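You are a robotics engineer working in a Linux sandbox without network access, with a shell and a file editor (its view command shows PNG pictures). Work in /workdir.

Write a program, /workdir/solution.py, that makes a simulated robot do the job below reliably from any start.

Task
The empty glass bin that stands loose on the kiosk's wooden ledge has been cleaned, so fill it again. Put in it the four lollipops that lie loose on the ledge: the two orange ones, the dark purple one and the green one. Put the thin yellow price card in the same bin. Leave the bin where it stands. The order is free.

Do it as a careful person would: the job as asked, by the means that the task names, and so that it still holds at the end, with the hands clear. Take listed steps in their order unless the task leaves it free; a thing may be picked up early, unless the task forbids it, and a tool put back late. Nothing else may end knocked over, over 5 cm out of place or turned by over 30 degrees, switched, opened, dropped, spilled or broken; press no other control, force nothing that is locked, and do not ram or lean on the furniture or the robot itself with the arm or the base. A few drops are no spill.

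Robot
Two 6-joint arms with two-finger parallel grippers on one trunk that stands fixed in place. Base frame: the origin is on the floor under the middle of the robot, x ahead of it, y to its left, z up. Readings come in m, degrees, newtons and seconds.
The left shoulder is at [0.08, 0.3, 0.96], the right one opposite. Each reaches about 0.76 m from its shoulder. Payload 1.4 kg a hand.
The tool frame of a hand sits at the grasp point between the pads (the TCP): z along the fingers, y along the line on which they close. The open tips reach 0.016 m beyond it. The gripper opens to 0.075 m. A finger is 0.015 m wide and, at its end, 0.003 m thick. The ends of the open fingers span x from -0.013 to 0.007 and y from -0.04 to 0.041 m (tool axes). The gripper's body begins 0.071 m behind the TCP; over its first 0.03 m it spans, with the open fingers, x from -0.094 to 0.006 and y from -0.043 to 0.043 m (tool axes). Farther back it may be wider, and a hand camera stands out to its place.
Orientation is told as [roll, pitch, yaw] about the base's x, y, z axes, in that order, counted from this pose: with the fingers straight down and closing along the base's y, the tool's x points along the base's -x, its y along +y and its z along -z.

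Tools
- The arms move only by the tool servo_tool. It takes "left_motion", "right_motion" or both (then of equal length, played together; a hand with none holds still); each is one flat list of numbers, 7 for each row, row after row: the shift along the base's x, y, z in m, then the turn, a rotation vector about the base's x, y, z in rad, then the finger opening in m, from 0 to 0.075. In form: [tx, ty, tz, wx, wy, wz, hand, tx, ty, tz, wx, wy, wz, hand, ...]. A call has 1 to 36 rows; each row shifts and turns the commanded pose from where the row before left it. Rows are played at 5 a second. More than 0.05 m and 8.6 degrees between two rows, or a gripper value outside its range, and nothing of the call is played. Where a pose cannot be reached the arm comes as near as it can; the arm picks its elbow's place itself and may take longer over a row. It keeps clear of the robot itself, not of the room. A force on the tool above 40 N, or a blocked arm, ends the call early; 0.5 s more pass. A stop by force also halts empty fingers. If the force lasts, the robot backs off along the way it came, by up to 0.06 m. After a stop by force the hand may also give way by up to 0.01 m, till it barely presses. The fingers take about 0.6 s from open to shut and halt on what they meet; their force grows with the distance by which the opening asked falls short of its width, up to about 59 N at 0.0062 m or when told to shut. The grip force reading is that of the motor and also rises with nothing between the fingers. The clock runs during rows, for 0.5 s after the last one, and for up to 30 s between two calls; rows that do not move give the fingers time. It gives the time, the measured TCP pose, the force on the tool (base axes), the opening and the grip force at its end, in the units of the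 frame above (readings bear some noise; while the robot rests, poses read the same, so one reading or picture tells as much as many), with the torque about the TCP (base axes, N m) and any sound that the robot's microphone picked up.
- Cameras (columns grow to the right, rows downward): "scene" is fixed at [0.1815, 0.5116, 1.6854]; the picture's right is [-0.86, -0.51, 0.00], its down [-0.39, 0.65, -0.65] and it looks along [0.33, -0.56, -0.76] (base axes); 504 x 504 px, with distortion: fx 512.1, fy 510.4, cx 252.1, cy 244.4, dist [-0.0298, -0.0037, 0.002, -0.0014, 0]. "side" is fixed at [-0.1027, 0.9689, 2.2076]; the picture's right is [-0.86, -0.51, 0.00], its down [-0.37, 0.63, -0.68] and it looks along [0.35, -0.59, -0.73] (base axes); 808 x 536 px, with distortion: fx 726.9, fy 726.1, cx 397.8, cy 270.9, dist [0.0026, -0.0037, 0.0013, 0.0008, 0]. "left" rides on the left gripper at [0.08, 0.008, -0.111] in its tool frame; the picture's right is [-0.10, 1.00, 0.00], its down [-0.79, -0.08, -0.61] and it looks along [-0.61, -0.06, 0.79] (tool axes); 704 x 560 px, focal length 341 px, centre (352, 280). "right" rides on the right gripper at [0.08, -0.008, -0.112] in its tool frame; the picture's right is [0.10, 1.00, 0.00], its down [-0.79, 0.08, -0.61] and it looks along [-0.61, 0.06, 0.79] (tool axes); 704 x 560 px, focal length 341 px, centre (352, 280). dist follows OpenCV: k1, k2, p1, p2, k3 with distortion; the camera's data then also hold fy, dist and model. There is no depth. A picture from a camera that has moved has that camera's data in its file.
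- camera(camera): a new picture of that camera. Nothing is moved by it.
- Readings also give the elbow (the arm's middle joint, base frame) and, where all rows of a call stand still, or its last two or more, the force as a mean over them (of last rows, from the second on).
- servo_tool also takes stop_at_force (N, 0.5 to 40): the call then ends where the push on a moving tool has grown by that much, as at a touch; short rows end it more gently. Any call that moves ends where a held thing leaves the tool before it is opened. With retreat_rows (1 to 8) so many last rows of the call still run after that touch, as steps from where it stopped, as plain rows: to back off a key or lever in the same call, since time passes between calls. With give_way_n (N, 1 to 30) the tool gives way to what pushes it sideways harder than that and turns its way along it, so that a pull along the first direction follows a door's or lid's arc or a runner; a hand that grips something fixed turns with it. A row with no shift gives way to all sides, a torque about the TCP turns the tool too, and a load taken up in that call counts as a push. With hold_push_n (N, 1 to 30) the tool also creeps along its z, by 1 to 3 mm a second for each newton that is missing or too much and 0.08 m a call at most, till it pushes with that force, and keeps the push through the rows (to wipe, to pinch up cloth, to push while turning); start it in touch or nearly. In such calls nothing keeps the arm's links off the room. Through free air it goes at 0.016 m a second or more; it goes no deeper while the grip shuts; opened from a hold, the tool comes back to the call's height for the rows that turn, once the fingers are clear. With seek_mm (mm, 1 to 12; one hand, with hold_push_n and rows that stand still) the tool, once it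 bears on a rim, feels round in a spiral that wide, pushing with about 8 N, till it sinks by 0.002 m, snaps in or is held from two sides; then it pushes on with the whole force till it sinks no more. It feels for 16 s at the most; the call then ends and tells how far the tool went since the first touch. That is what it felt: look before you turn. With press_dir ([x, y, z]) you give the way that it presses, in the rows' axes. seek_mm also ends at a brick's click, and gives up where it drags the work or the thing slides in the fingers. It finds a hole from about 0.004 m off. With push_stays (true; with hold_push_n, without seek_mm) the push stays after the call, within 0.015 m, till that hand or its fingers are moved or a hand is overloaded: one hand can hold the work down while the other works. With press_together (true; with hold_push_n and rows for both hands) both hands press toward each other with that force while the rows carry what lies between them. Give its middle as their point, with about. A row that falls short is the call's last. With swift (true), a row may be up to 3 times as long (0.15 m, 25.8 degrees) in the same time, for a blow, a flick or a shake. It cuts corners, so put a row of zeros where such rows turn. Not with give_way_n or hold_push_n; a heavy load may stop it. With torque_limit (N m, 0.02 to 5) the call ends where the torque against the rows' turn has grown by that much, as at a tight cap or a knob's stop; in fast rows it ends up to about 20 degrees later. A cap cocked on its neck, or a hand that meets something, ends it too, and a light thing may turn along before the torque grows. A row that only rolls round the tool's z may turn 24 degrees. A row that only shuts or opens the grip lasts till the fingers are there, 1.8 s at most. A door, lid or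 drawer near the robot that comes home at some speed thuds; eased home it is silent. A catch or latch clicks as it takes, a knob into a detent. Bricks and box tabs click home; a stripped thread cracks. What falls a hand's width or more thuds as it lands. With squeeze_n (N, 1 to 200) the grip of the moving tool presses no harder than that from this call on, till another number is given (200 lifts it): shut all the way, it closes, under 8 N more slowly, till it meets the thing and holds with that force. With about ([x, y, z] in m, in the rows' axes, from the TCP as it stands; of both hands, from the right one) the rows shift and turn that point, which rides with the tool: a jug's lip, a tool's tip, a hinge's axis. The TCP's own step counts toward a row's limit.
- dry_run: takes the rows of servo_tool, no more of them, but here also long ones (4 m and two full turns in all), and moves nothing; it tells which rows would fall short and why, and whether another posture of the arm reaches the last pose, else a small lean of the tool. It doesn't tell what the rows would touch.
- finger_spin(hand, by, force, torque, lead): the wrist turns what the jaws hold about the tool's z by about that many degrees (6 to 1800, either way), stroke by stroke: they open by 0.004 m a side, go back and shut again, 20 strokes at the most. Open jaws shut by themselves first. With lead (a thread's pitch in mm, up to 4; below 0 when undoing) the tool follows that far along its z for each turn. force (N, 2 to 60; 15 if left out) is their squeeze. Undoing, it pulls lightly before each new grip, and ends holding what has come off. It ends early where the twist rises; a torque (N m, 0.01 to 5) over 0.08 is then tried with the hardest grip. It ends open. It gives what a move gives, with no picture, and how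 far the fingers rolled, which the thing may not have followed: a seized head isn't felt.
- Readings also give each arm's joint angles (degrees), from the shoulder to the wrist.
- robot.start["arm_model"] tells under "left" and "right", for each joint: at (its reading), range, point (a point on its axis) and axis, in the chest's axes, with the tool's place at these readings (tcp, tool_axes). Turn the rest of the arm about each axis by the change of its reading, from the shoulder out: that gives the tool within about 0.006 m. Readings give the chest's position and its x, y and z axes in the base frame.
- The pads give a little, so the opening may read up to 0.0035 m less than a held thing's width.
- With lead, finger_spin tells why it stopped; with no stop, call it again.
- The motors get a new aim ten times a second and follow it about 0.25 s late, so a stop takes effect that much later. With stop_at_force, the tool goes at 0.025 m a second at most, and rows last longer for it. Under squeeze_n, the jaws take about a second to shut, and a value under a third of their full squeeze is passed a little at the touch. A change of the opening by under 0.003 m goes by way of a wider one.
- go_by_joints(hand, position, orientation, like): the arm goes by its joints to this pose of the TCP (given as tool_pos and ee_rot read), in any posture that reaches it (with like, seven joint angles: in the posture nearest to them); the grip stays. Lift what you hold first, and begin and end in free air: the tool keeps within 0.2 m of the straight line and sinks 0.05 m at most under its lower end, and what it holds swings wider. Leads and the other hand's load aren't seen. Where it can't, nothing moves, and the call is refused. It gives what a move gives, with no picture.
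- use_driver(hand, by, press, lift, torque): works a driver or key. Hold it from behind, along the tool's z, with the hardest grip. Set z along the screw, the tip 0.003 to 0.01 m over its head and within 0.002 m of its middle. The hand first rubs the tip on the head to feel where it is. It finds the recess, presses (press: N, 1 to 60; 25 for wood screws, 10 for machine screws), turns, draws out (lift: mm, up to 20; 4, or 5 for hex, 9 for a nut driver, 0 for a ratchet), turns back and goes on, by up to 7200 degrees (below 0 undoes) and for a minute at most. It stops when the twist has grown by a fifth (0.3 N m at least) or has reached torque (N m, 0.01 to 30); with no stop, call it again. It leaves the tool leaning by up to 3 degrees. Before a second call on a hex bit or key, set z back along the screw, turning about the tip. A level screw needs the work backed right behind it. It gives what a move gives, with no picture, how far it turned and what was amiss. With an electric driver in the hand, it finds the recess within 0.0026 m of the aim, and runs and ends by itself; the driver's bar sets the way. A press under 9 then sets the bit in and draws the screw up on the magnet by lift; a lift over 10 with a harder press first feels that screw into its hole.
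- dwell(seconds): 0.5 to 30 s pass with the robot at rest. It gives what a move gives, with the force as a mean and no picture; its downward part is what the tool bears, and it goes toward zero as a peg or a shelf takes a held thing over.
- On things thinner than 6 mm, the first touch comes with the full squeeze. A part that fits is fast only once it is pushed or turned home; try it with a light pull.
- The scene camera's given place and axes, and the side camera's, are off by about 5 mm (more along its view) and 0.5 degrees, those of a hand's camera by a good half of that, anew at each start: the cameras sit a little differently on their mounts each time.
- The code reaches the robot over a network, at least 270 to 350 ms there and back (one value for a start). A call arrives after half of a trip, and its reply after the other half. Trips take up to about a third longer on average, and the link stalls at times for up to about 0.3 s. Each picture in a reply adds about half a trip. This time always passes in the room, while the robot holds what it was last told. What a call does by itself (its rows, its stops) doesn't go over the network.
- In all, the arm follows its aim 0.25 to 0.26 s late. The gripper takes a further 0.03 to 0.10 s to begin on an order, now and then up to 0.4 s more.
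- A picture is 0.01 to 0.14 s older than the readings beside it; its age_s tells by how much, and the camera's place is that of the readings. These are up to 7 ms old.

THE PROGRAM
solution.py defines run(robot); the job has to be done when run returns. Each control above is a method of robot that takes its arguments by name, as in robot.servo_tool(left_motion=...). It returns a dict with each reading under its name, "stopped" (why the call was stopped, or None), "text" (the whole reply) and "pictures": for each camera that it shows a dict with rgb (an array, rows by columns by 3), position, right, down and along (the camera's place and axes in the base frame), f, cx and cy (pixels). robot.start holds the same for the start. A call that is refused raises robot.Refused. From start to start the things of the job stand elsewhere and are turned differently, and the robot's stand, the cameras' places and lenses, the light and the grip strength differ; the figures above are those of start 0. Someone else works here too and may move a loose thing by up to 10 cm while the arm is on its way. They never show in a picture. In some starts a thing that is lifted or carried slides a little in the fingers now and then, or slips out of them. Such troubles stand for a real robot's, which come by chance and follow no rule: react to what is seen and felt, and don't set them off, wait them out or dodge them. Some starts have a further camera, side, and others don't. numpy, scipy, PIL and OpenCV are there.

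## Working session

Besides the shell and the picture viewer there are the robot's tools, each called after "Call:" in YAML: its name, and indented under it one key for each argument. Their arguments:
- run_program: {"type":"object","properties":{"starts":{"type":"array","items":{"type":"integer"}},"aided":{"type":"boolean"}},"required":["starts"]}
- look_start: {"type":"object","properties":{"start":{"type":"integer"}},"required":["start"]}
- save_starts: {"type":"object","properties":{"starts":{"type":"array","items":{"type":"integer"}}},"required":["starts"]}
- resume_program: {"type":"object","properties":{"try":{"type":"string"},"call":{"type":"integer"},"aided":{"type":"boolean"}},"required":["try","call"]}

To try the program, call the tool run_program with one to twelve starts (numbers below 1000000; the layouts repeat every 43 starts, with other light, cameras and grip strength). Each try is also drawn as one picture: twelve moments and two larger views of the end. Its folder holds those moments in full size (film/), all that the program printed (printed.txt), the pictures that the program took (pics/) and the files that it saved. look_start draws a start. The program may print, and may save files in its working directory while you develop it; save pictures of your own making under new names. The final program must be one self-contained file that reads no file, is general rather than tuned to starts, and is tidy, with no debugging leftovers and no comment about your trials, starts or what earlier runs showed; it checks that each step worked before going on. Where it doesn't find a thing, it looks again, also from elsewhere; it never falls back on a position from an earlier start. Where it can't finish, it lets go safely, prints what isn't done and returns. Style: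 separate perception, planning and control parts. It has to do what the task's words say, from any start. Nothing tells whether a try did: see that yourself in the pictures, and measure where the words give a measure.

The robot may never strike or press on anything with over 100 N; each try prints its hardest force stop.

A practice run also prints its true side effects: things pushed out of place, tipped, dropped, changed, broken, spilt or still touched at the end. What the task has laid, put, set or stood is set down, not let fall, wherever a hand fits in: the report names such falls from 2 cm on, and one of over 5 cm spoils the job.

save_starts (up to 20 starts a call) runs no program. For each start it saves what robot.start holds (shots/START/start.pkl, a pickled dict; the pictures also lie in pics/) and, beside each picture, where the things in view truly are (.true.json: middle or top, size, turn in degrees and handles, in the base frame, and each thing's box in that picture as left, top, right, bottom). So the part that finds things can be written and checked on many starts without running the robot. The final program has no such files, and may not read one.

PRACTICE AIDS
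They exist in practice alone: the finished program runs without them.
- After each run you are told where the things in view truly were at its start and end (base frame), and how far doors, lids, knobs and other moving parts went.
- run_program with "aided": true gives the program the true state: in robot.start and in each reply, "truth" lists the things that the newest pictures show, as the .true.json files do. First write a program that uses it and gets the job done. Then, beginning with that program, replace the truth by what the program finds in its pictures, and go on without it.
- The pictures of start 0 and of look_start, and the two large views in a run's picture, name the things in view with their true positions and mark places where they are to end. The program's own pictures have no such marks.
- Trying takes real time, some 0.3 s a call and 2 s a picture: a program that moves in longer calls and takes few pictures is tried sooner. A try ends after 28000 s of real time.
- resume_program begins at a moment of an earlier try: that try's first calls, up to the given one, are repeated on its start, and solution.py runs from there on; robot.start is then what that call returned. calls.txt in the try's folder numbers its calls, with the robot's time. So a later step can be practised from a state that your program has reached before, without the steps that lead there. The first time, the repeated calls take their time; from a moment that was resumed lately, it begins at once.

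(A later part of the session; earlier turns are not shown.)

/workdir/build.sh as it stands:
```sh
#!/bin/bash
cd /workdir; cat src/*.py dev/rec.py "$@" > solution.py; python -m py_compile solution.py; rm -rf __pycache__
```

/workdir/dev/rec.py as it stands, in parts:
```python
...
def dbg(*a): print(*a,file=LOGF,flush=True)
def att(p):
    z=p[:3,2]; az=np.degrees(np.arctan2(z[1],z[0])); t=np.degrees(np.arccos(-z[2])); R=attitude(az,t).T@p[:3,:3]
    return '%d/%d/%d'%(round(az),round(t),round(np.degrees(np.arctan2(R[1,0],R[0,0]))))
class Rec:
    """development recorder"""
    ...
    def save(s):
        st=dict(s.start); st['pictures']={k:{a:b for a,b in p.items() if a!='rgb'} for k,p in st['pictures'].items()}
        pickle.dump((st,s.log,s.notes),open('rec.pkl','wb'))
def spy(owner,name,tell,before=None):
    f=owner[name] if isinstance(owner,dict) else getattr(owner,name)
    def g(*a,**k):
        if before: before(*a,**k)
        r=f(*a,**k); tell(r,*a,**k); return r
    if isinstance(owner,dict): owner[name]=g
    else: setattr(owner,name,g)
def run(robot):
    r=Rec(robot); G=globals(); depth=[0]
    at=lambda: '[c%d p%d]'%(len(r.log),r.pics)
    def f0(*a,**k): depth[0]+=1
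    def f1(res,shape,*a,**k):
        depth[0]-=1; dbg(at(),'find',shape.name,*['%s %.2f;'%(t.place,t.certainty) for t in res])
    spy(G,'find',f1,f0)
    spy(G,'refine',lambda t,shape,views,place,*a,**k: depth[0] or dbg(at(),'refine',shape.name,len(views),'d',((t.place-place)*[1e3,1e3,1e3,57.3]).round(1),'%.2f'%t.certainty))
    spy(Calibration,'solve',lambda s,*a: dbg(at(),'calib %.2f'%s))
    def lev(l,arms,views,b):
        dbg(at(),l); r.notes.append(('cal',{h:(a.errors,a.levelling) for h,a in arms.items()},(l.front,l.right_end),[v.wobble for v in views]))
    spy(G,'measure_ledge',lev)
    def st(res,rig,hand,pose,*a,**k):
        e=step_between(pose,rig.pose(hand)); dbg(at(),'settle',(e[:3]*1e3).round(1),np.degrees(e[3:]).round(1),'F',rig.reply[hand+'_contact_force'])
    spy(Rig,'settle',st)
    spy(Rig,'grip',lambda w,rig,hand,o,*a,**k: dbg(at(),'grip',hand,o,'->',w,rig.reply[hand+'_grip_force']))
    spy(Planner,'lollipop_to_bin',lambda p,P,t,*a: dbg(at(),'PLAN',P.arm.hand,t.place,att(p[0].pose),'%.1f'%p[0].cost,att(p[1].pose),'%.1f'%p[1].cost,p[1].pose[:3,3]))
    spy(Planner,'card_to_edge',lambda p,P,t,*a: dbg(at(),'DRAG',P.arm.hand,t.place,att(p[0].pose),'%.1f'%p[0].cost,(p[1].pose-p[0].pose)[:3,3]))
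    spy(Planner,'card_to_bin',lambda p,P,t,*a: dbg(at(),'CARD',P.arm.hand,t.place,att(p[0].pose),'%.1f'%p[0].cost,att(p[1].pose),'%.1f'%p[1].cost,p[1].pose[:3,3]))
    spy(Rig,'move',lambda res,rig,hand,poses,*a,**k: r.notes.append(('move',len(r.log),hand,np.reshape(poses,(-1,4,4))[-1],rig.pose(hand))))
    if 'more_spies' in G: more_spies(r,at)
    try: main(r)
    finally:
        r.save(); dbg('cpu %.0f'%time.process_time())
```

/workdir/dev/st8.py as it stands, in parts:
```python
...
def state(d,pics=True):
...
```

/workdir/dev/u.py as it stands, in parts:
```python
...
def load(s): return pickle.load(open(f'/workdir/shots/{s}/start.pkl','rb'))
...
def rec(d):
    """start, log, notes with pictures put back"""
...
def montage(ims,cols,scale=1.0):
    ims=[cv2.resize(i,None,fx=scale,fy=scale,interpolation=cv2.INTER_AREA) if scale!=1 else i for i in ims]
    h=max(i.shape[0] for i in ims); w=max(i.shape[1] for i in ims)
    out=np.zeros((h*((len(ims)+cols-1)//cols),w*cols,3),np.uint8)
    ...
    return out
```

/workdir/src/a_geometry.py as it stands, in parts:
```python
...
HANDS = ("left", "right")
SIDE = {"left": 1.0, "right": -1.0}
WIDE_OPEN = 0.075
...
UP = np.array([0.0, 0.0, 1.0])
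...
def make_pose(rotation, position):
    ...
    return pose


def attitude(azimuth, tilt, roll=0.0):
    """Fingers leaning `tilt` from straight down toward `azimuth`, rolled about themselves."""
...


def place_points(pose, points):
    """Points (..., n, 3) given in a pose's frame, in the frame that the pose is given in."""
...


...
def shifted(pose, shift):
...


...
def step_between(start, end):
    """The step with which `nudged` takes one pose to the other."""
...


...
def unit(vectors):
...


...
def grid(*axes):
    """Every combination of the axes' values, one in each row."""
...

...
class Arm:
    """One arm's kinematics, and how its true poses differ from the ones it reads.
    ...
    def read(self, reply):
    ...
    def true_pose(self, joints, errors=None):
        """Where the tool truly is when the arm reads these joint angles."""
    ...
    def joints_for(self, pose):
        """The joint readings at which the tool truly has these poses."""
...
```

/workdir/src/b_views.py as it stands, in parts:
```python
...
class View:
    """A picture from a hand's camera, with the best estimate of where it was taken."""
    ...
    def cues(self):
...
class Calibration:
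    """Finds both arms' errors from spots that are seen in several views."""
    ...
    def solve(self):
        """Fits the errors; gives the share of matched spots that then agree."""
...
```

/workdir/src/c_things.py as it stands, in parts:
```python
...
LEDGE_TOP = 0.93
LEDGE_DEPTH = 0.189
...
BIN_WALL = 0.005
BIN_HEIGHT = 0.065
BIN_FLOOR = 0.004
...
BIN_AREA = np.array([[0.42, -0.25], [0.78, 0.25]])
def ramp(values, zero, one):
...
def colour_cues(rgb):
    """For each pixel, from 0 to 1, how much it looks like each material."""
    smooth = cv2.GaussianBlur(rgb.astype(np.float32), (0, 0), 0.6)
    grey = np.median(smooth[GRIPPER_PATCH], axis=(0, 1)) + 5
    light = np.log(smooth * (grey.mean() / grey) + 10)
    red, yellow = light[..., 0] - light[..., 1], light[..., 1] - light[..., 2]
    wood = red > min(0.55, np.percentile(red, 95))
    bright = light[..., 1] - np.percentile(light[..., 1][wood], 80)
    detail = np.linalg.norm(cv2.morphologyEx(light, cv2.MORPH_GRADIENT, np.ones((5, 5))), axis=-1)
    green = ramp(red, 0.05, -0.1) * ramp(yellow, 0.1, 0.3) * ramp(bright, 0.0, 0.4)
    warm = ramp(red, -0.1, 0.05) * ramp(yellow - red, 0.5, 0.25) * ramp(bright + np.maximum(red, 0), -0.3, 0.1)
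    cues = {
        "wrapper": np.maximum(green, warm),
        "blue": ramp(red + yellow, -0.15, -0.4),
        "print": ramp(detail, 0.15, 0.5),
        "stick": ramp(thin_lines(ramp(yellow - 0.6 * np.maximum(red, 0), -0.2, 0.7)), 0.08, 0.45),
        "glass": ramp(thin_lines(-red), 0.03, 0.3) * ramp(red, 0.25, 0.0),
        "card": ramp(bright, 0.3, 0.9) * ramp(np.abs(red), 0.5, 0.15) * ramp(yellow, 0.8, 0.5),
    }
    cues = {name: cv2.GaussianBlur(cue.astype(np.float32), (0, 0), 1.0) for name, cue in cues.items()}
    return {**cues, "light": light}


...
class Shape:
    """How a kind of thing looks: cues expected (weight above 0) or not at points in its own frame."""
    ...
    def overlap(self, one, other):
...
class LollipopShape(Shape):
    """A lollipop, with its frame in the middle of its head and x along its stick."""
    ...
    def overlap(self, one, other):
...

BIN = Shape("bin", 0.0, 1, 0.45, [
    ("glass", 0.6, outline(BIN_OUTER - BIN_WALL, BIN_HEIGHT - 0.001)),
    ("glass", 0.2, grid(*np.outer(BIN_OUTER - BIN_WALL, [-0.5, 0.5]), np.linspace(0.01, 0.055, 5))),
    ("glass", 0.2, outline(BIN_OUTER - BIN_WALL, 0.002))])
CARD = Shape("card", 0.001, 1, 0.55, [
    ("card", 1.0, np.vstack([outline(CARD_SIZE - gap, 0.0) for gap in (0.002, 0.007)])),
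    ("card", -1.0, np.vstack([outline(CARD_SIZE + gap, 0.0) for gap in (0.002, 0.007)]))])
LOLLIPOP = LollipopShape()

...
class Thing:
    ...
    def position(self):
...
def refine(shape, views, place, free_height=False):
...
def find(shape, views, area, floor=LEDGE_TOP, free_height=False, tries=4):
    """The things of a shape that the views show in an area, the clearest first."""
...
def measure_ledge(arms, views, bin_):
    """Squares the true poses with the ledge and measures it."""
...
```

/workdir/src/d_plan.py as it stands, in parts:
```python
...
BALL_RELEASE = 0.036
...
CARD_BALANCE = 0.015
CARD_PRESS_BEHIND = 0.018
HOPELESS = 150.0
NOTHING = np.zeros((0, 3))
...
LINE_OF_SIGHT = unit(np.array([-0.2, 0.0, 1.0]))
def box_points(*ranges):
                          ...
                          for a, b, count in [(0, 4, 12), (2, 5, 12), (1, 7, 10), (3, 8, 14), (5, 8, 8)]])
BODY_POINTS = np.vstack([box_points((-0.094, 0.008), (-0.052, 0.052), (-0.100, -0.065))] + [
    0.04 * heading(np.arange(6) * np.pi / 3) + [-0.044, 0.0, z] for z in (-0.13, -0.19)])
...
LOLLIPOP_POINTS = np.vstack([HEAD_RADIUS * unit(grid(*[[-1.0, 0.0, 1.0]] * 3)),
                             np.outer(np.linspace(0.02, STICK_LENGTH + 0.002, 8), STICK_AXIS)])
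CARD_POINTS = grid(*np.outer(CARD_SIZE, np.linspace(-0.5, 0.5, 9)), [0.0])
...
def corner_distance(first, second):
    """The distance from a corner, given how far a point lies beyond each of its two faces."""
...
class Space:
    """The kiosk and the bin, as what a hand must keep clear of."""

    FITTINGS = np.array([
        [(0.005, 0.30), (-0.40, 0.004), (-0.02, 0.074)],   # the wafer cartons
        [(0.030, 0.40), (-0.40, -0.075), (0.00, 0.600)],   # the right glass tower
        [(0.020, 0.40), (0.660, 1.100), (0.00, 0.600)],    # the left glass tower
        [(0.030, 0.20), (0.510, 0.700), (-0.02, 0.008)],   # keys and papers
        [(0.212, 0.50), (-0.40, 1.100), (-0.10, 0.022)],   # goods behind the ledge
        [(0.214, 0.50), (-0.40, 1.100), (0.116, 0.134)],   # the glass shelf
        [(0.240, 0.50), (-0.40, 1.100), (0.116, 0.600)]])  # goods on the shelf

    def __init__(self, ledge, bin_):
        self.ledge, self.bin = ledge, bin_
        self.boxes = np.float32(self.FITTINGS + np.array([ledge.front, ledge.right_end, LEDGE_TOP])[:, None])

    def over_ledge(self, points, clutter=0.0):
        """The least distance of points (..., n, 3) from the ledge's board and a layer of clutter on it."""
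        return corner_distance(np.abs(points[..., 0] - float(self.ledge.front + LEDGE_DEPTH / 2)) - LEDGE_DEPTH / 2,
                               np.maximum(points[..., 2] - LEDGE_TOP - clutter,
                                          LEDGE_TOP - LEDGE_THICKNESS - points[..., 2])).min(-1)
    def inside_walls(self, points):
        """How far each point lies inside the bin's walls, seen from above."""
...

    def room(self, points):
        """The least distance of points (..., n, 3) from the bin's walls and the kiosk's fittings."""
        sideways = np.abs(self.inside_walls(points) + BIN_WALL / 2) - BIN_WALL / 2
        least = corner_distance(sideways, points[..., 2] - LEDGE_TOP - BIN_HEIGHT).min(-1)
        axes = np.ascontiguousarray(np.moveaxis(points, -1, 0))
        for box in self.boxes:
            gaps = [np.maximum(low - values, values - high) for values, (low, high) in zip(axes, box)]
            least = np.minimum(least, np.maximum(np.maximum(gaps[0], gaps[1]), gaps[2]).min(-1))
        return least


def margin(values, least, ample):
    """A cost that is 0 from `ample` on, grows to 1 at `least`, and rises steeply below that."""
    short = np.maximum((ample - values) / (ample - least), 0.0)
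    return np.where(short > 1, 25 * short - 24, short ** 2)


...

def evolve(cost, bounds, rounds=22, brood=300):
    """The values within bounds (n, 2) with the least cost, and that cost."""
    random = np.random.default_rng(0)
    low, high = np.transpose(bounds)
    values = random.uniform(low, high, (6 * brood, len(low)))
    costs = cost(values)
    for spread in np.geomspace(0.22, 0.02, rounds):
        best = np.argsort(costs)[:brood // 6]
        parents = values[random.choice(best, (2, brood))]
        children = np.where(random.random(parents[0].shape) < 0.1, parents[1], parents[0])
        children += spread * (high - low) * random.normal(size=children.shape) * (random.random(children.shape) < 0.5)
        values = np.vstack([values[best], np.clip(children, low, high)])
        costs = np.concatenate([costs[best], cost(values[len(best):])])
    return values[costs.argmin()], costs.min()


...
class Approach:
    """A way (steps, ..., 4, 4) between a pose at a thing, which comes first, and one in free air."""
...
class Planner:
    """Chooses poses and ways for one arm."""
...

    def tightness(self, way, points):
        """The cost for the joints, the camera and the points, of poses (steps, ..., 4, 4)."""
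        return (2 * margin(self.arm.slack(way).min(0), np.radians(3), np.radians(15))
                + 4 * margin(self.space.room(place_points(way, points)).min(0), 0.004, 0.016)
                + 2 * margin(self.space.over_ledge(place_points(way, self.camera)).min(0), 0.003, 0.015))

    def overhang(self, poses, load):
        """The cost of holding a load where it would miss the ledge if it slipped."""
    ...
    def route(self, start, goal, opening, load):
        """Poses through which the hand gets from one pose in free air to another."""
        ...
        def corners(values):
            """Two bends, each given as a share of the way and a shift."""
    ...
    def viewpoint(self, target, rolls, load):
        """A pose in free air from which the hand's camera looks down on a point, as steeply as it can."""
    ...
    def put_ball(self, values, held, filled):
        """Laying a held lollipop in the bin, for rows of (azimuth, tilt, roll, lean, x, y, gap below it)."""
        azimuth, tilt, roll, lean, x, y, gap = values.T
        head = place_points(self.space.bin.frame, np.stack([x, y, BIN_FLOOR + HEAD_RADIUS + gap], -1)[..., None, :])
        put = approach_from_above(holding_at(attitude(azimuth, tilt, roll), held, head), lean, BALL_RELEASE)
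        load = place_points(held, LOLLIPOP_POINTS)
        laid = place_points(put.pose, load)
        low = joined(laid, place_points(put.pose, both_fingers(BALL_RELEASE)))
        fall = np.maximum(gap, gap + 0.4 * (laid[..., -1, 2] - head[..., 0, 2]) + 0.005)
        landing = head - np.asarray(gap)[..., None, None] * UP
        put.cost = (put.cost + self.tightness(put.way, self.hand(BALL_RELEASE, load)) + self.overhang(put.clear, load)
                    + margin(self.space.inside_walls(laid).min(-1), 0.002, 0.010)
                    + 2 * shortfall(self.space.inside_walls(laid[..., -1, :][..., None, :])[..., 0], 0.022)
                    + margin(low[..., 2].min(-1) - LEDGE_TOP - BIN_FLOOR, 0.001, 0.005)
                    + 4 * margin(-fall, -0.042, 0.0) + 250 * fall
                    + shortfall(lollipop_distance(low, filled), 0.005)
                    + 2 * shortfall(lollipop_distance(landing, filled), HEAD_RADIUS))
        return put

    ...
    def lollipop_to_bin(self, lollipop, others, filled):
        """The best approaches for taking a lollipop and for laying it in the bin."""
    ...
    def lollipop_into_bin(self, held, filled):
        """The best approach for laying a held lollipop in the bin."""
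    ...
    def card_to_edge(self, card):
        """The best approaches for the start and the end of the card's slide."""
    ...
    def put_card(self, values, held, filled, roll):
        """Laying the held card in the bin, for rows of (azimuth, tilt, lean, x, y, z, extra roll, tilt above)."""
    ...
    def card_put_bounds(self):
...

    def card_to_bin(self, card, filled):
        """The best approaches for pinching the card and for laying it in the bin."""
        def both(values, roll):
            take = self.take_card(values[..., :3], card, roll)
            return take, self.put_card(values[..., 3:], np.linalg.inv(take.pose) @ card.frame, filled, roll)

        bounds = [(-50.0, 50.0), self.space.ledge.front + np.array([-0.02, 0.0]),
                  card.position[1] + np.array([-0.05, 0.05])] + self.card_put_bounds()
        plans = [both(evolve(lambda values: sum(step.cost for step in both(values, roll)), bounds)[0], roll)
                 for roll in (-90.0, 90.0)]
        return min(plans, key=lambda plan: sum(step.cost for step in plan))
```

View /workdir/v/m.png

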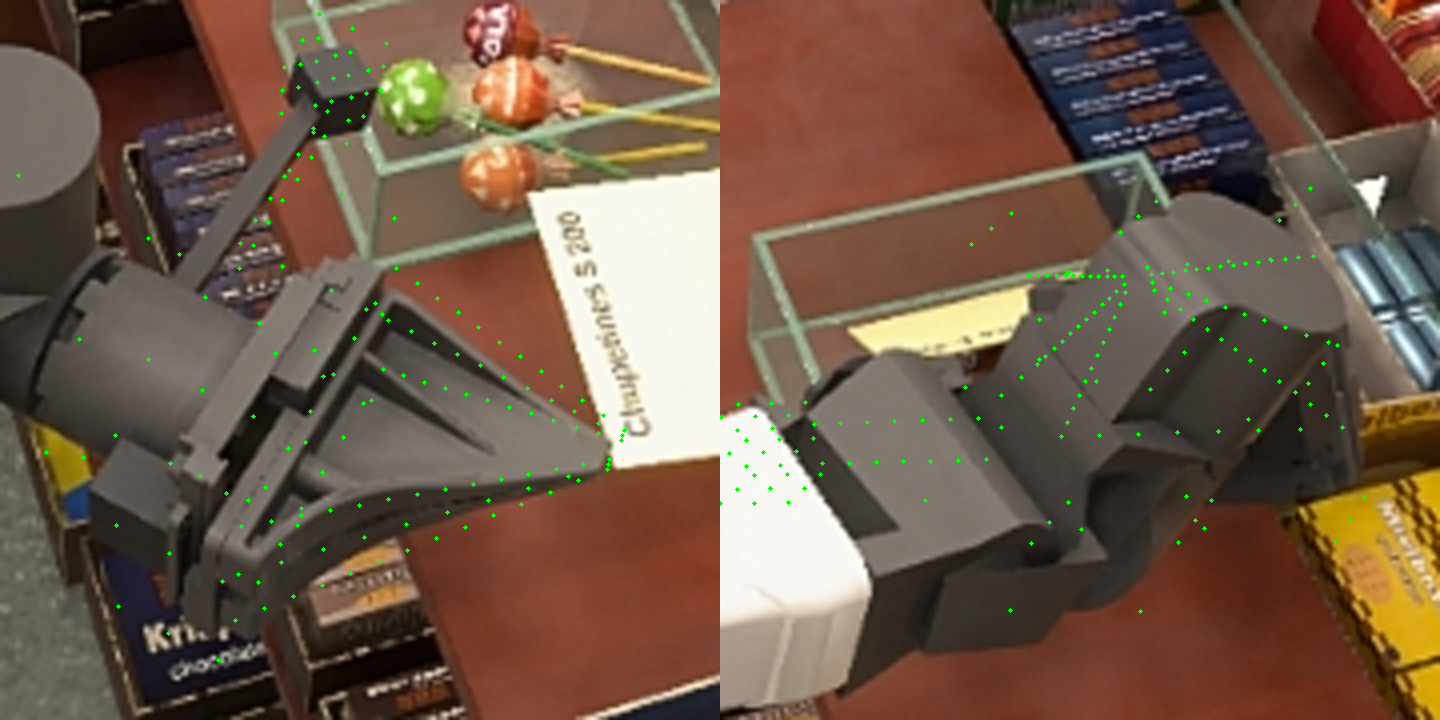

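```bash
cd /workdir; python - <<'E'
p='src/d_plan.py'; s=open(p).read()
def rep(a,b):
    global s
    assert s.count(a)>=1,a
    s=s.replace(a,b)
def between(a,b,new):
    global s
    i=s.index(a); j=s.index(b,i); s=s[:i]+new+s[j:]
rep("box_points((-0.094, 0.008), (-0.052, 0.052), (-0.100, -0.065))","box_points((-0.094, 0.007), (-0.045, 0.045), (-0.101, -0.071))")
between("    def room(","def margin(",'''    def room(self, points, rim=BIN_HEIGHT):
        """The least distance of points (..., n, 3) from the bin's walls and the kiosk's fittings."""
        sideways = np.abs(self.inside_walls(points) + BIN_WALL / 2) - BIN_WALL / 2
        least = np.minimum(corner_distance(sideways, points[..., 2] - LEDGE_TOP - rim).min(-1), self.FAR)
        axes = np.ascontiguousarray(np.moveaxis(points, -1, 0))
        spans = [(values.min() - self.FAR, values.max() + self.FAR) for values in axes]
        for box in self.boxes:
            if all(low < most and high > fewest for (low, high), (fewest, most) in zip(box, spans)):
                gaps = [np.maximum(low - values, values - high) for values, (low, high) in zip(axes, box)]
                least = np.minimum(least, np.maximum(np.maximum(gaps[0], gaps[1]), gaps[2]).min(-1))
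        return least


''')
rep("# goods on the shelf\n","# goods on the shelf\n    FAR = 0.03\n")
rep('''    def tightness(self, way, points):''','''    def tightness(self, way, points, rim=BIN_HEIGHT):''')
rep("self.space.room(place_points(way, points)).min(0), 0.004","self.space.room(place_points(way, points), rim).min(0), 0.004")
rep("self.tightness(put.way, self.hand(BALL_RELEASE, load)) + self.overhang(put.clear, load)\n                    +","self.tightness(put.way, self.hand(BALL_RELEASE, load), RIM_FROM_ABOVE)\n                    + self.overhang(put.clear, load) +")
rep("HOPELESS =","RIM_FROM_ABOVE = BIN_HEIGHT - 0.005\nHOPELESS =")
rep("def evolve(cost, bounds, rounds=22, brood=300):","def evolve(cost, bounds, rounds=28, brood=300):")
rep('''    def card_to_bin(self, card, filled):''','''    def card_into_bin(self, held, filled, roll):
        """The best approach for laying the held card in the bin."""
        best = evolve(lambda values: self.put_card(values, held, filled, roll).cost, self.card_put_bounds())[0]
        return self.put_card(best, held, filled, roll)

    def card_to_bin(self, card, filled):''')
open(p,'w').write(s)
E
cat > src/e_control.py <<'E'


# ======================================================================================
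# Control
# ======================================================================================

class Trouble(Exception):
    """A step didn't work out."""


def joint_path(arm, corners, stride):
    """Joint angles along straight pieces between the corners, at most `stride` of tool travel apart."""
    fine = np.vstack([corners[:1]] + [np.linspace(a, b, 21)[1:] for a, b in zip(corners, corners[1:])])
    poses = arm.pose(fine)
    shift = np.linalg.norm(np.diff(poses[:, :3, 3], axis=0), axis=1)
    spin = Rotation.from_matrix(poses[1:, :3, :3] @ np.swapaxes(poses[:-1, :3, :3], 1, 2)).magnitude()
    progress = np.concatenate([[0.0], np.cumsum(np.maximum(shift / stride, spin / min(0.12, 6 * stride)) + 1e-9)])
    marks = np.linspace(0.0, progress[-1], int(np.ceil(progress[-1])) + 1)
    return np.stack([np.interp(marks, progress, column) for column in fine.T], 1)


class Hand:
    """Moves one hand to true poses, works its fingers and takes its pictures."""

    FRICTION = np.radians([0.19, 0.55, 0.38, 0.27, 0.28, 0.28])
    PRESSING = {"hold_push_n": 3.0, "press_dir": [0.0, 0.0, -1.0]}

    def __init__(self, robot, name):
        self.robot, self.name, self.reply = robot, name, robot.start
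        self.arm = Arm(robot.start, name)
        self.asked_opening = WIDE_OPEN
        self.lag = np.zeros(6)
        self.load, self.load_width = NOTHING, 0.0
        self.way_out = None

    @property
    def pose(self):
        return self.arm.true_pose(self.arm.read(self.reply))

    @property
    def opening(self):
        return self.reply[f"{self.name}_opening"]

    @property
    def holding(self):
        return self.load.size > 0

    def look(self):
        return View(self.robot.camera(camera=self.name)["pictures"][self.name], self.arm, self.opening)

    def play(self, steps, **options):
        """Sends steps (n, 6) of the commanded pose to the arm."""
        rows = np.column_stack([steps, np.full(len(steps), self.asked_opening)])
        for first in range(0, len(rows), 36):
            motion = {f"{self.name}_motion": rows[first:first + 36].ravel().tolist()}
            try:
                self.reply = self.robot.servo_tool(**motion, **options)
            except self.robot.Refused as refusal:
                raise Trouble(f"a move was refused ({refusal})") from refusal
            if self.holding and self.opening < self.load_width / 2:
                self.load = NOTHING
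                raise Trouble("what the hand held has slipped out")
            if self.reply["stopped"]:
                raise Trouble(f"a move was stopped ({self.reply['stopped']})")

    def move(self, poses, stride=0.025):
        """Goes through true poses, straight in the joints, with the command ahead by the joints' friction."""
        poses = np.reshape(poses, (-1, 4, 4))
        path = joint_path(self.arm, np.vstack([self.arm.read(self.reply), self.arm.joints_for(poses)]), stride)
        leads = [self.lag]
        for change in np.diff(path, axis=0):
            leads.append(np.clip(leads[-1] + 6 * change, -self.FRICTION, self.FRICTION))
        aims, self.lag = self.arm.pose(path + leads), np.zeros(6)
        self.play([step_between(a, b) for a, b in zip(aims, aims[1:])])
        behind = path[-1] - self.arm.read(self.reply)
        self.lag = np.clip(leads[-1] + 0.5 * behind, -2 * self.FRICTION, 2 * self.FRICTION)
        if self.distance(poses[-1]) > 0.03:
            raise Trouble("the hand fell short of where it was sent")

    def distance(self, pose):
        return np.linalg.norm(pose[..., :3, 3] - self.pose[:3, 3], axis=-1)

    def settle(self, pose, within, tries):
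        """Takes out what is left of the way to a pose."""
        for _ in range(tries):
            if self.distance(pose) > within:
                self.move(pose, stride=0.006)

    def enter(self, way):
        """Follows a way from its end in free air to its first pose."""
        self.way_out = way
        self.settle(way[-1], within=0.004, tries=1)
        self.move(way[-2:0:-1], stride=0.012)
        self.settle(way[0], within=0.0018, tries=4)

    def withdraw(self):
        """Gets back into free air, if the hand isn't there."""
        if self.way_out is not None:
            passed = min(self.distance(self.way_out).argmin() + 1, len(self.way_out) - 1)
            self.move(self.way_out[passed:], stride=0.012)
            self.way_out = None

    def grip(self, squeeze):
        """Shuts the fingers and gives the width of what is between them."""
        self.asked_opening = 0.0
        self.play(np.zeros((6, 6)), squeeze_n=squeeze)
        return self.opening

    def release(self, opening):
        self.load, self.asked_opening = NOTHING, float(max(opening, self.opening + 0.007))
        self.play(np.zeros((5, 6)))

    def press(self):
        """Lowers the fingertips till they bear lightly on what is under them."""
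        self.play(np.zeros((8, 6)), **self.PRESSING)

    def rub(self, shift):
        """Shifts the command by (x, y) while the fingertips keep pressing."""
        count = int(np.linalg.norm(shift) / 0.002) + 1
        self.play(np.tile([*shift / count, 0.0, 0.0, 0.0, 0.0], (count, 1)), **self.PRESSING)

    def ease_off(self):
        """Ends a press straight upward."""
        self.play(np.tile([0.0, 0.0, 0.006, 0.0, 0.0, 0.0], (5, 1)))
        self.lag = np.zeros(6)
E
cat > src/f_job.py <<'E'


# ======================================================================================
# The job
# ======================================================================================

LOLLIPOPS = 4
ROUNDS = 7
# Poses as (x, y, z, azimuth, tilt, roll) for the left hand; the right one mirrors them.
PARKED = (0.30, 0.38, 1.04, 15, 8, 0)
SURVEY = [(0.41, 0.22, 1.085, -10, 20, 0), (0.48, 0.17, 1.10, 0, 33, 0), (0.50, 0.13, 1.09, -10, 33, 65),
          (0.44, 0.04, 1.09, -30, 33, 0), (0.52, 0.07, 1.10, -25, 38, -70), (0.52, 0.12, 1.09, -35, 52, 10),
          (0.38, 0.15, 1.07, 5, 60, 0), (0.35, 0.19, 1.05, -5, 85, -85)]
# What each hand looks at in a scan, counted from the ledge's right end, and how scans differ.
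SCAN = {"left": (0.50, 0.41, 0.32), "right": (0.05, 0.14, 0.23)}
OTHER_VIEWS = [(0.0, 0.0, 0.0), (0.03, 0.03, 0.0), (-0.03, -0.025, 0.0)]
ROLLED = ((50.0, 90.0), (-90.0, -50.0))
BALL_SQUEEZE = 30.0
BALL_WIDTHS = (0.023, 0.038)
FULL_SQUEEZE = 200.0


def mirrored(hand, x, y, z, azimuth, tilt, roll):
    side = SIDE[hand.name]
    return make_pose(attitude(side * azimuth, tilt, side * roll), [x, side * y, z])


def around(thing, reach):
    return thing.position[:2] + [[-reach], [reach]]


class Job:
    """Looks at the ledge, fetches what lies on it, and looks again till nothing is left."""

    def __init__(self, robot):
        self.hands = [Hand(robot, name) for name in HANDS]
        self.space, self.working = None, None
        self.loose, self.card = [], None
        self.filled, self.lollipops_in, self.card_in = [], 0, False

    # ---- Getting about ----

    def planner(self, hand):
        return Planner(hand.arm, self.space)

    def travel(self, hand, goal, opening=WIDE_OPEN):
        """Takes a hand through free air, with the other one out of the way; a load keeps its grip."""
        if self.working is not hand:
            self.park()
            self.working = hand
        hand.withdraw()
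        if not hand.holding:
            hand.asked_opening = float(opening)
        hand.move(self.planner(hand).route(hand.pose, goal, max(hand.opening, hand.asked_opening), hand.load))

    def park(self):
        if self.working:
            self.travel(self.working, mirrored(self.working, *PARKED))
            self.working = None

    def approach(self, hand, approach):
        if approach.cost > HOPELESS:
            raise Trouble("there is no room for the hand")
        self.travel(hand, approach.clear, approach.opening)
        hand.enter(approach.way)

    # ---- Looking ----

    def look_down(self, hand, target, rolls):
        self.travel(hand, self.planner(hand).viewpoint(target, rolls, hand.load))
        return hand.look()

    def look_twice(self, hand, target):
        return [self.look_down(hand, target, rolls) for rolls in ROLLED]

    def survey(self):
        """Calibrates the arms and measures the ledge, with views from elsewhere if the first don't do."""
        arms, views = {hand.name: hand.arm for hand in self.hands}, []
        for hand in self.hands:
            hand.move(mirrored(hand, *PARKED))
        for shift in OTHER_VIEWS:
            for hand in self.hands:
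                for pose in SURVEY:
                    hand.move(shifted(mirrored(hand, *pose), -0.6 * np.abs(shift)))
                    views.append(hand.look())
                hand.move(mirrored(hand, *PARKED))
            agreement = Calibration(arms, views).solve()
            bins = find(BIN, views, BIN_AREA, free_height=True)
            if agreement > 0.35 and bins:
                ledge = measure_ledge(arms, views, bins[0])
                self.space = Space(ledge, refine(BIN, views, np.array([*bins[0].place[:2], LEDGE_TOP, bins[0].place[3]])))
                return
        raise Trouble("the bin wasn't found")

    def scan(self, shift):
        """Looks over the whole ledge."""
        ledge, views = self.space.ledge, []
        for hand in self.hands:
            for rolls, order in zip(ROLLED, (1, -1)):
                for along in SCAN[hand.name][::order]:
                    target = np.array([ledge.front + LEDGE_DEPTH / 2, ledge.right_end + along, LEDGE_TOP])
                    views.append(self.look_down(hand, target + shift, rolls))
        if not self.locate_bin(views):
            raise Trouble("the bin isn't in view")
        self.note_contents(views)
        found = self.space.outside(find(LOLLIPOP, views, ledge.area, tries=16))
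        self.loose = [thing for rank, thing in enumerate(found)
                      if thing.certainty > 0.6 or rank < LOLLIPOPS - self.lollipops_in]
        self.card = next(iter(self.space.outside(find(CARD, views, ledge.area))), None)

    def locate_bin(self, views):
        """Notes where the views show the bin; tells whether they do."""
        found = find(BIN, views, self.space.ledge.area)
        if found:
            self.space.bin = found[0]
        return bool(found)

    def note_contents(self, views):
        bin_ = self.space.bin
        found = find(LOLLIPOP, views, around(bin_, 0.08), LEDGE_TOP + BIN_FLOOR, tries=12)
        self.filled = self.space.inside(found)[:LOLLIPOPS]
        self.lollipops_in = max(self.lollipops_in, sum(thing.certainty > 0.5 for thing in self.filled))
        self.card_in = card_share(views, bin_) > 0.2

    def look_at_bin(self, hand):
        """Makes sure where the bin stands, and gives the views."""
        target = np.maximum(self.space.bin.position, [self.space.ledge.front + LEDGE_DEPTH / 2, -np.inf, 0.0])
        views = self.look_twice(hand, target)
        if not self.locate_bin(views):
            raise Trouble("the bin isn't where it was")
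        return views

    def look_for(self, hand, thing):
        """The thing as a close look shows it now, and the others of its kind near it."""
        area = np.clip(around(thing, 0.11), *self.space.ledge.area)
        found = self.space.outside(find(thing.shape, self.look_twice(hand, thing.position), area, tries=8))
        found.sort(key=lambda other: np.linalg.norm(other.position - thing.position))
        if not found or np.linalg.norm(found[0].position - thing.position) > 0.03:
            raise Trouble(f"a {thing.shape.name} isn't where it was")
        return found[0]

    # ---- Fetching ----

    def deliver(self, hand, take, plan_put):
        """Lays what the hand holds in the bin, or, failing that, back where it was taken."""
        for attempt in range(3):
            try:
                self.look_at_bin(hand)
                put = plan_put()
                self.approach(hand, put)
            except Trouble as trouble:
                if not hand.holding:
                    raise
                print(f"Trying again: {trouble}.")
            else:
                hand.release(put.opening)
                self.note_contents(self.look_at_bin(hand))
                return
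        self.approach(hand, take)
        hand.release(take.opening)
        raise Trouble("the way into the bin is blocked")

    def fetch_lollipop(self, thing):
        others = [other for other in self.loose if other is not thing]

        def plan(hand):
            return self.planner(hand).lollipop_to_bin(thing, others, self.filled)

        hand = min(self.hands, key=lambda hand: sum(step.cost for step in plan(hand)))
        thing = self.look_for(hand, thing)
        take = plan(hand)[0]
        self.approach(hand, take)
        width = hand.grip(BALL_SQUEEZE)
        if not BALL_WIDTHS[0] < width < BALL_WIDTHS[1]:
            hand.release(take.opening)
            raise Trouble("the fingers missed a lollipop's head")
        held = np.linalg.inv(hand.pose) @ thing.frame
        held[1, 3] = 0.0
        hand.load, hand.load_width = place_points(held, LOLLIPOP_POINTS), width
        self.loose, before = others, self.lollipops_in
        self.deliver(hand, take, lambda: self.planner(hand).lollipop_into_bin(held, self.filled))
        if self.lollipops_in == before:
            raise Trouble("a lollipop that was laid in the bin isn't seen there")

    def slide_card(self, hand):
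        """Draws the card toward the ledge's edge under the shut fingertips, watching it between strokes."""
        down, up = self.planner(hand).card_to_edge(self.card)
        goal = (self.card.position + (up.pose - down.pose)[:3, 3])[:2]
        self.approach(hand, Approach(shifted(down.way, 0.005 * UP), 0.0, down.cost))
        hand.press()
        first, sent = hand.pose, np.zeros(2)
        try:
            for _ in range(30):
                left, before = goal - self.card.position[:2], hand.pose
                if abs(left[0]) < 0.003 or before[0, 3] < self.space.ledge.front + 0.008 or np.linalg.norm(sent - (before - first)[:2, 3]) > 0.04:
                    break
                stroke = unit(left) * min(np.linalg.norm(left), 0.012)
                hand.rub(stroke)
                sent += stroke
                self.card = refine(CARD, [hand.look()], self.card.place + [*(hand.pose - before)[:2, 3], 0.0, 0.0])
                if self.card.certainty < 0.3:
                    break
            hand.rub(0.5 * ((hand.pose - first)[:2, 3] - sent))
        finally:
            hand.way_out = shifted(up.way, (hand.pose - up.pose)[:3, 3] * [1.0, 1.0, 0.0])
            hand.ease_off()

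    def fetch_card(self):
        hand = min(self.hands, key=lambda hand: self.planner(hand).card_to_edge(self.card)[0].cost)
        self.card = self.look_for(hand, self.card)
        for _ in range(4):
            if self.card.position[0] < self.space.ledge.front + CARD_BALANCE + 0.006:
                break
            self.slide_card(hand)
            self.card = self.look_for(hand, self.card)
        take = self.planner(hand).card_to_bin(self.card, self.filled)[0]
        self.approach(hand, take)
        hand.grip(FULL_SQUEEZE)
        held = np.linalg.inv(take.pose) @ self.card.frame
        hand.load, hand.load_width = place_points(held, CARD_POINTS), 0.0
        hand.way_out = shifted(take.pose, np.outer([0.0, 0.02, 0.05], UP))
        hand.withdraw()
        if refine(CARD, [hand.look()], self.card.place).certainty > CARD.least_certainty:
            hand.load = NOTHING
            raise Trouble("the fingers missed the card")
        self.card = None
        roll = 90.0 * np.sign(take.pose[2, 1])
        self.deliver(hand, take, lambda: self.planner(hand).card_into_bin(held, self.filled, roll))
        if not self.card_in:
            raise Trouble("the card that was laid in the bin isn't seen there")

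    # ---- The whole ----

    def attempt(self, step, *arguments):
        """Does a step and tells whether it worked."""
        try:
            step(*arguments)
        except Trouble as trouble:
            print(f"Setback: {trouble}.")
            return False
        return True

    @property
    def undone(self):
        missing = max(LOLLIPOPS - self.lollipops_in, len(self.loose))
        return ([f"{missing} of the lollipops"] if missing else []) + (["the price card"] if self.card or not self.card_in else [])

    def work(self):
        for round_ in range(ROUNDS):
            if not self.attempt(self.scan, np.array(OTHER_VIEWS[round_ % len(OTHER_VIEWS)])):
                continue
            if not self.undone or round_ == ROUNDS - 1 or (round_ > 2 and not self.loose and not self.card):
                return
            for thing in sorted(self.loose, key=lambda thing: thing.position[0]):
                self.attempt(self.fetch_lollipop, thing)
            if self.card and (self.lollipops_in >= LOLLIPOPS or round_ > 1):
                self.attempt(self.fetch_card)


def main(robot):
    job = Job(robot)
    if job.attempt(job.survey):
        job.work()
        any(job.attempt(job.park) for _ in range(3))
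    print(f"Not seen in the bin: {' and '.join(job.undone)}." if job.undone else "The lollipops and the card are in the bin.")
E
cd dev; cat > c2.py <<'E'
exec(open('st8.py').read())
st,log,notes,arms,sp,V=state('008_start28'); ims=[]
for ids in [(47,48),(len(V)-1,len(V))]:
    for i in ids:
        v=V[i-1]; ims+=[v.rgb[:420,70:630],np.dstack([(v.cues['card']*255).astype(np.uint8)]*3)[:420,70:630]]
save('m.png',montage(ims,4,0.7))
E
OMP_NUM_THREADS=1 python c2.py
```

```text
(no output)
```

View /workdir/v/m.png

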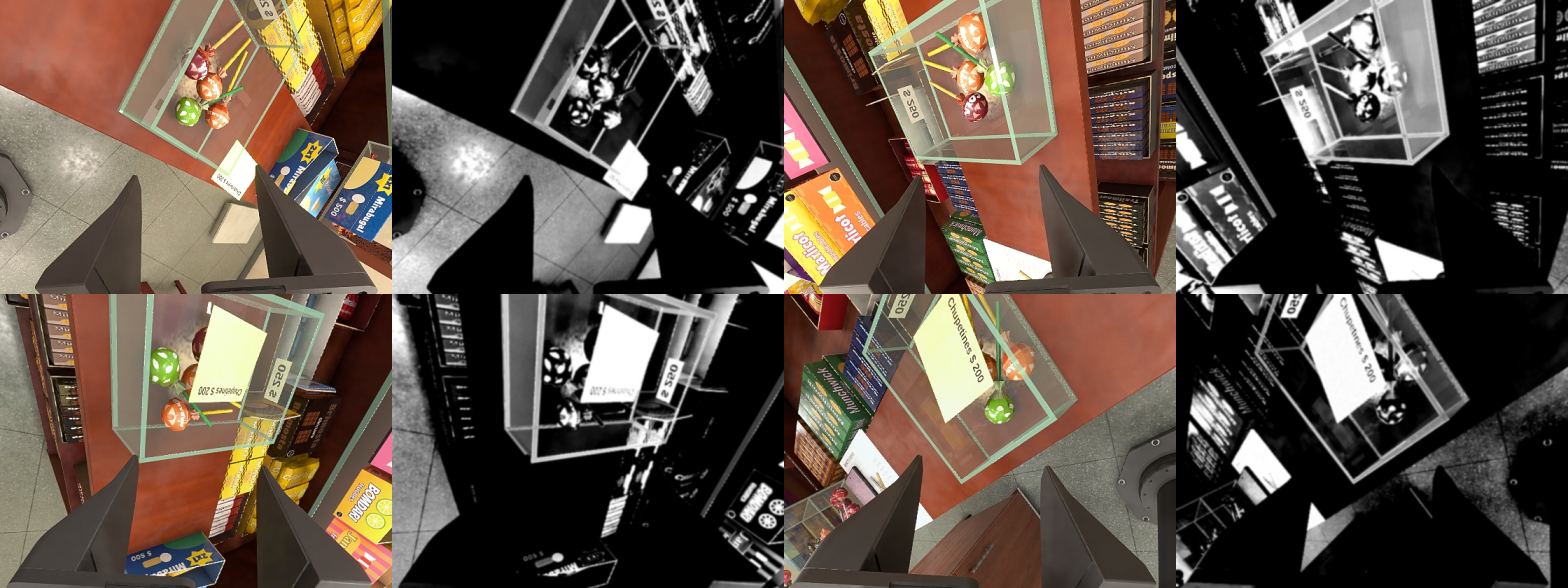

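```bash
cd /workdir; python - <<'E'
def edit(p):
    global s,path
    path=p; s=open(p).read()
def done(): open(path,'w').write(s)
def rep(a,b):
    global s
    assert s.count(a)>=1,a
    s=s.replace(a,b)
def between(a,b,new):
    global s
    i=s.index(a); j=s.index(b,i); s=s[:i]+new+s[j:]
edit('src/c_things.py')
rep('''    cues = {name: cv2.Gauss''','''    cues["paper"] = ramp(cues["card"], 0.6, 0.9)
    cues = {name: cv2.Gauss''')
rep('LOLLIPOP = LollipopShape()','''CARD_IN_BIN = Shape("card", 0.025, 1, 0.5, [
    ("paper", 1.0, grid(np.linspace(-0.04, 0.04, 9), np.linspace(-0.02, 0.02, 5), [0.0]))])
LOLLIPOP = LollipopShape()''')
rep('BIN = Shape("bin", 0.0, 1, 0.45,','BIN = Shape("bin", 0.0, 1, 0.38,')
done()
edit('src/d_plan.py')
rep('''    def room(self''','''    def inside(self, things):
        return [thing for thing in things if self.inside_walls(thing.position[None])[0] > 0]

    def outside(self, things):
        return [thing for thing in things if self.inside_walls(thing.position[None])[0] <= 0]

    def room(self''')
done()
edit('src/e_control.py')
rep('''        rows = np.column_stack([steps, np.full(len(steps), self.asked_opening)])
''','''        parts = 1 + (np.linalg.norm(np.reshape(steps, (-1, 2, 3)), axis=2) / self.LONGEST_ROW).max(1).astype(int)
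        rows = np.column_stack([steps / parts[:, None], np.full(len(steps), self.asked_opening)]).repeat(parts, 0)
''')
rep('''    PRESSING =''','''    LONGEST_ROW = np.array([0.048, np.radians(8.4)])
    PRESSING =''')
done()
edit('src/f_job.py')
rep('''        for shift in OTHER_VIEWS:
''','''        for again in range(3):
''')
rep("-0.6 * np.abs(shift)","again * np.array([-0.015, 0.0, 0.005])")
rep("self.card_in = card_share(views, bin_) > 0.2","self.card_in |= bool(self.space.inside(find(CARD_IN_BIN, views, around(bin_, 0.05), free_height=True)))")
rep('''        self.approach(hand, take)
        hand.release(take.opening)
        raise''','''        self.attempt(self.approach, hand, take)
        hand.release(take.opening)
        raise''')
rep('''"""The thing as a close look shows it now, and the others of its kind near it."""''','''"""The thing as a close look shows it now."""''')
rep('''        take = plan(hand)[0]
''','''        take = feasible(*plan(hand))
''')
rep("take = self.planner(hand).card_to_bin(self.card, self.filled)[0]","take = feasible(*self.planner(hand).card_to_bin(self.card, self.filled))")
rep('''        if approach.cost > HOPELESS:
            raise Trouble("there is no room for the hand")
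        self.travel(hand, approach.clear''','''        self.travel(hand, feasible(approach).clear''')
rep('''class Job:''','''def feasible(*approaches):
    """The first of the approaches, if all of them can be made."""
    if any(approach.cost > HOPELESS for approach in approaches):
        raise Trouble("there is no room for the hand")
    return approaches[0]


class Job:''')
done()
edit('dev/rec.py')
between("def run(robot):","    if 'more_spies'",'''def tr(r):
    """truth of the things of the job"""
    out=[]
    for t in r.get('truth',[]):
        n=t['name']; c=t.get('centre',t.get('top'))
        if n=='price card' or ('lollipop' in n and abs(c[1])<0.36 and c[2]<1.15): out.append('%s(%d %d %d %d)'%(n[0],*np.round(np.array(c)*1e3),t.get('yaw',0)))
    return ' '.join(out)
def run(robot):
    r=Rec(robot); G=globals(); depth=[0]
    at=lambda: '[c%d p%d]'%(len(r.log),r.pics)
    _print=print
    def loud(*a,**k):
        _print(*a,**k)
        if 'file' not in k: dbg(at(),'PRINT',*a)
    G['print']=loud
    def f0(*a,**k): depth[0]+=1; f0.all=[]
    def f1(res,shape,views,*a,**k):
        depth[0]-=1; rest=[t.certainty for t in f0.all if not any(shape.overlap(t,o) for o in res)]
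        dbg(at(),'find',shape.name+('-in' if shape is CARD_IN_BIN else ''),len(views),*['%s %.2f;'%(t.place,t.certainty) for t in res],'next %.2f'%max(rest,default=0))
    spy(G,'find',f1,f0)
    spy(G,'refine',lambda t,shape,views,place,*a,**k: f0.all.append(t) if depth[0] else dbg(at(),'refine',shape.name,len(views),t.place,'d',((t.place-place)*[1e3,1e3,1e3,57.3]).round(1),'%.2f'%t.certainty))
    spy(Calibration,'solve',lambda s,*a: dbg(at(),'calib %.2f'%s))
    def lev(l,arms,views,b):
        dbg(at(),l); r.notes.append(('cal',{h:(a.errors,a.levelling) for h,a in arms.items()},(l.front,l.right_end),[v.wobble for v in views]))
    spy(G,'measure_ledge',lev)
    def en(res,hand,way):
        e=step_between(way[0],hand.pose); dbg(at(),'entered',(e[:3]*1e3).round(1),np.degrees(e[3:]).round(1),'F',hand.reply[hand.name+'_contact_force'],'lows',[round(1e3*(n[4][2,3]-n[3][2,3])) for n in r.notes[en.k:] if n[0]=='move'])
    def en0(*a): en.k=len(r.notes)
    spy(Hand,'enter',en,en0)
    spy(Hand,'grip',lambda w,hand,*a,**k: dbg(at(),'grip',hand.name,w,hand.reply[hand.name+'_grip_force']))
    spy(Hand,'release',lambda w,hand,*a,**k: dbg(at(),'release',hand.name,hand.opening))
    for n in ('press','rub','ease_off'):
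        spy(Hand,n,lambda w,hand,*a,n=n: dbg(at(),n,*a,(hand.pose[:3,3]*1e3).round(1),hand.reply[hand.name+'_contact_force'],tr(hand.reply)[-30:]))
    two=lambda tag: lambda p,P,t,*a: dbg(at(),tag,P.arm.hand,t.place,att(p[0].pose),'%.1f'%p[0].cost,'o%.3f'%p[0].opening,att(p[1].pose),'%.1f'%p[1].cost,p[1].pose[:3,3])
    spy(Planner,'lollipop_to_bin',two('PLAN')); spy(Planner,'card_to_edge',two('DRAG')); spy(Planner,'card_to_bin',two('CARD'))
    def put(p,P,held,*a):
        dbg(at(),'PUT',att(p.pose),'%.1f'%p.cost,(p.pose@held)[:3,3]); r.notes.append(('put',len(r.log),p,held))
    spy(Planner,'lollipop_into_bin',put); spy(Planner,'card_into_bin',put)
    def ro(res,P,start,goal,opening,load):
        q=joint_path(P.arm,P.arm.joints_for(np.concatenate([start[None],np.reshape(res,(-1,4,4))])),0.008); pts=place_points(P.arm.true_pose(q),P.hand(opening,load))
        room=P.space.room(pts); k=room.argmin()
        if room[k]<0.008 and 1<k<len(q)-2: dbg(at(),'tight route %.1f'%(room[k]*1e3),k,len(q),att(start),att(goal))
    spy(Planner,'route',ro)
    spy(Hand,'move',lambda res,hand,poses,*a,**k: r.notes.append(('move',len(r.log),hand.name,np.reshape(poses,(-1,4,4))[-1],hand.pose)))
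''')
done()
E
./build.sh; cd dev; cat > c3.py <<'E'
exec(open('st8.py').read())
st,log,notes,arms,sp,V=state('008_start28'); CARD_IN_BIN.least_certainty=0
for ids in [(32,33),(47,48),(len(V)-1,len(V))]:
    print([(t.place,t.certainty) for t in find(CARD_IN_BIN,[V[i-1] for i in ids],around(sp.bin,0.05),free_height=True)])
for s in (2,12,22,10,4):
    st,log,notes,arms,sp,V=state(f'008_start{s}',False)
    for h in HANDS:
      P=Planner(arms[h],sp); a=arms[h]; H=type('H',(),dict(name=h)); cur=mirrored(H,*PARKED); G=[]; out=''; t0=time.time()
      for rolls, order in zip(ROLLED, (1, -1)):
        for along in SCAN[h][::order]: G.append(P.viewpoint(np.array([sp.ledge.front + LEDGE_DEPTH / 2, sp.ledge.right_end + along, LEDGE_TOP]), rolls,NOTHING))
      t1=time.time()
      for g in G+[cur]:
        r=np.reshape(P.route(cur,g,0.075,NOTHING),(-1,4,4))
        path=a.true_pose(joint_path(a,a.joints_for(np.concatenate([cur[None],r])),0.025)); pl=place_points(path,P.hand(0.075))
        out+=' | %s e%d %d %d n%d'%(att(g),np.degrees(np.arcsin(-(g[:3,:3]@LINE_OF_SIGHT)[2])),len(r),sp.room(pl).min()*1e3,len(path))
        cur=g
      print(s,h[0],out,'%.1f %.1f'%(t1-t0,time.time()-t1))
E
OMP_NUM_THREADS=1 python c3.py
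```

```text
[(array([ 0.65 , -0.071,  0.935,  1.378]), 0.6773396067033571)]
[(array([ 0.632, -0.07 ,  0.949,  1.652]), 0.5250676787589056)]
[(array([ 0.679, -0.041,  0.946,  2.811]), 0.9211817353862084)]
2 l  | -26/15/90 e71 3 23 n20 | -34/16/89 e70 1 30 n5 | -47/18/89 e68 1 30 n5 | -4/20/-90 e67 1 23 n33 | 1/18/-90 e68 1 30 n5 | 12/16/-89 e70 1 30 n5 | 15/8/0 e70 3 21 n15 0.3 0.8
2 r  | -24/19/69 e64 3 21 n15 | 2/18/90 e68 1 21 n5 | 11/21/90 e66 1 24 n5 | 50/21/-84 e65 1 18 n32 | 45/16/-86 e69 1 24 n5 | 34/14/-90 e71 1 26 n5 | -15/8/0 e70 3 19 n22 0.4 1.1
12 l  | -19/26/90 e61 1 30 n20 | -22/27/90 e60 1 30 n5 | -32/29/89 e58 1 27 n4 | -1/31/-90 e57 1 22 n32 | 8/29/-89 e59 1 26 n5 | 14/28/-90 e60 1 30 n5 | 15/8/0 e70 1 30 n15 0.3 0.0
12 r  | -14/31/78 e55 3 21 n17 | 4/32/90 e56 1 21 n4 | 11/37/90 e51 1 30 n5 | 47/35/-90 e53 1 30 n32 | 44/30/-86 e57 1 30 n4 | 19/28/-90 e60 1 22 n5 | -15/8/0 e70 1 22 n20 0.3 0.6
22 l  | -16/25/90 e62 1 30 n19 | -25/26/90 e61 1 30 n5 | -35/28/90 e60 1 30 n4 | -1/30/-90 e57 1 30 n32 | 8/28/-90 e60 1 30 n5 | 20/27/-90 e61 1 30 n5 | 15/8/0 e70 1 30 n15 0.4 0.0
22 r  | -12/29/80 e57 3 21 n17 | 3/31/90 e57 1 21 n4 | 12/36/90 e52 1 30 n5 | 49/33/-89 e54 1 30 n32 | 39/28/-90 e59 1 30 n4 | 19/28/-80 e58 1 22 n6 | -15/8/0 e70 1 17 n18 0.4 0.6
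10 l  | -24/19/90 e68 1 15 n20 | -37/20/90 e67 1 30 n5 | -40/22/90 e65 1 30 n5 | -12/25/-90 e62 1 19 n31 | -2/22/-90 e65 1 30 n5 | 13/20/-90 e66 1 30 n5 | 15/8/0 e70 1 26 n14 0.4 0.0
10 r  | -21/24/77 e61 3 20 n17 | 0/23/90 e64 1 21 n4 | 10/27/90 e60 1 30 n5 | 42/26/-90 e62 1 19 n32 | 39/22/-90 e65 1 29 n5 | 22/21/-90 e66 1 22 n4 | -15/8/0 e70 3 22 n21 0.4 0.9
4 l  | -29/17/90 e69 3 21 n21 | -42/19/85 e67 1 30 n5 | -49/22/85 e64 1 30 n5 | -14/22/-89 e64 1 30 n32 | 0/19/-90 e67 1 30 n5 | 5/17/-90 e69 1 30 n5 | 15/8/0 e70 3 23 n15 0.3 0.7
4 r  | -24/19/69 e64 3 20 n15 | -4/18/90 e69 1 21 n5 | 4/20/90 e67 1 23 n5 | 44/19/-90 e67 1 20 n33 | 34/16/-90 e70 1 24 n5 | 27/15/-90 e71 1 29 n5 | -15/8/0 e70 3 23 n24 0.3 0.9
```

```bash
cd /workdir; sed -i 's/CARD_IN_BIN = Shape("card", 0.025, 1, 0.5,/CARD_IN_BIN = Shape("card", 0.025, 1, 0.78,/' src/c_things.py; ./build.sh; python -m pyflakes solution.py 2>/dev/null | head
```

```text
(no output)
```

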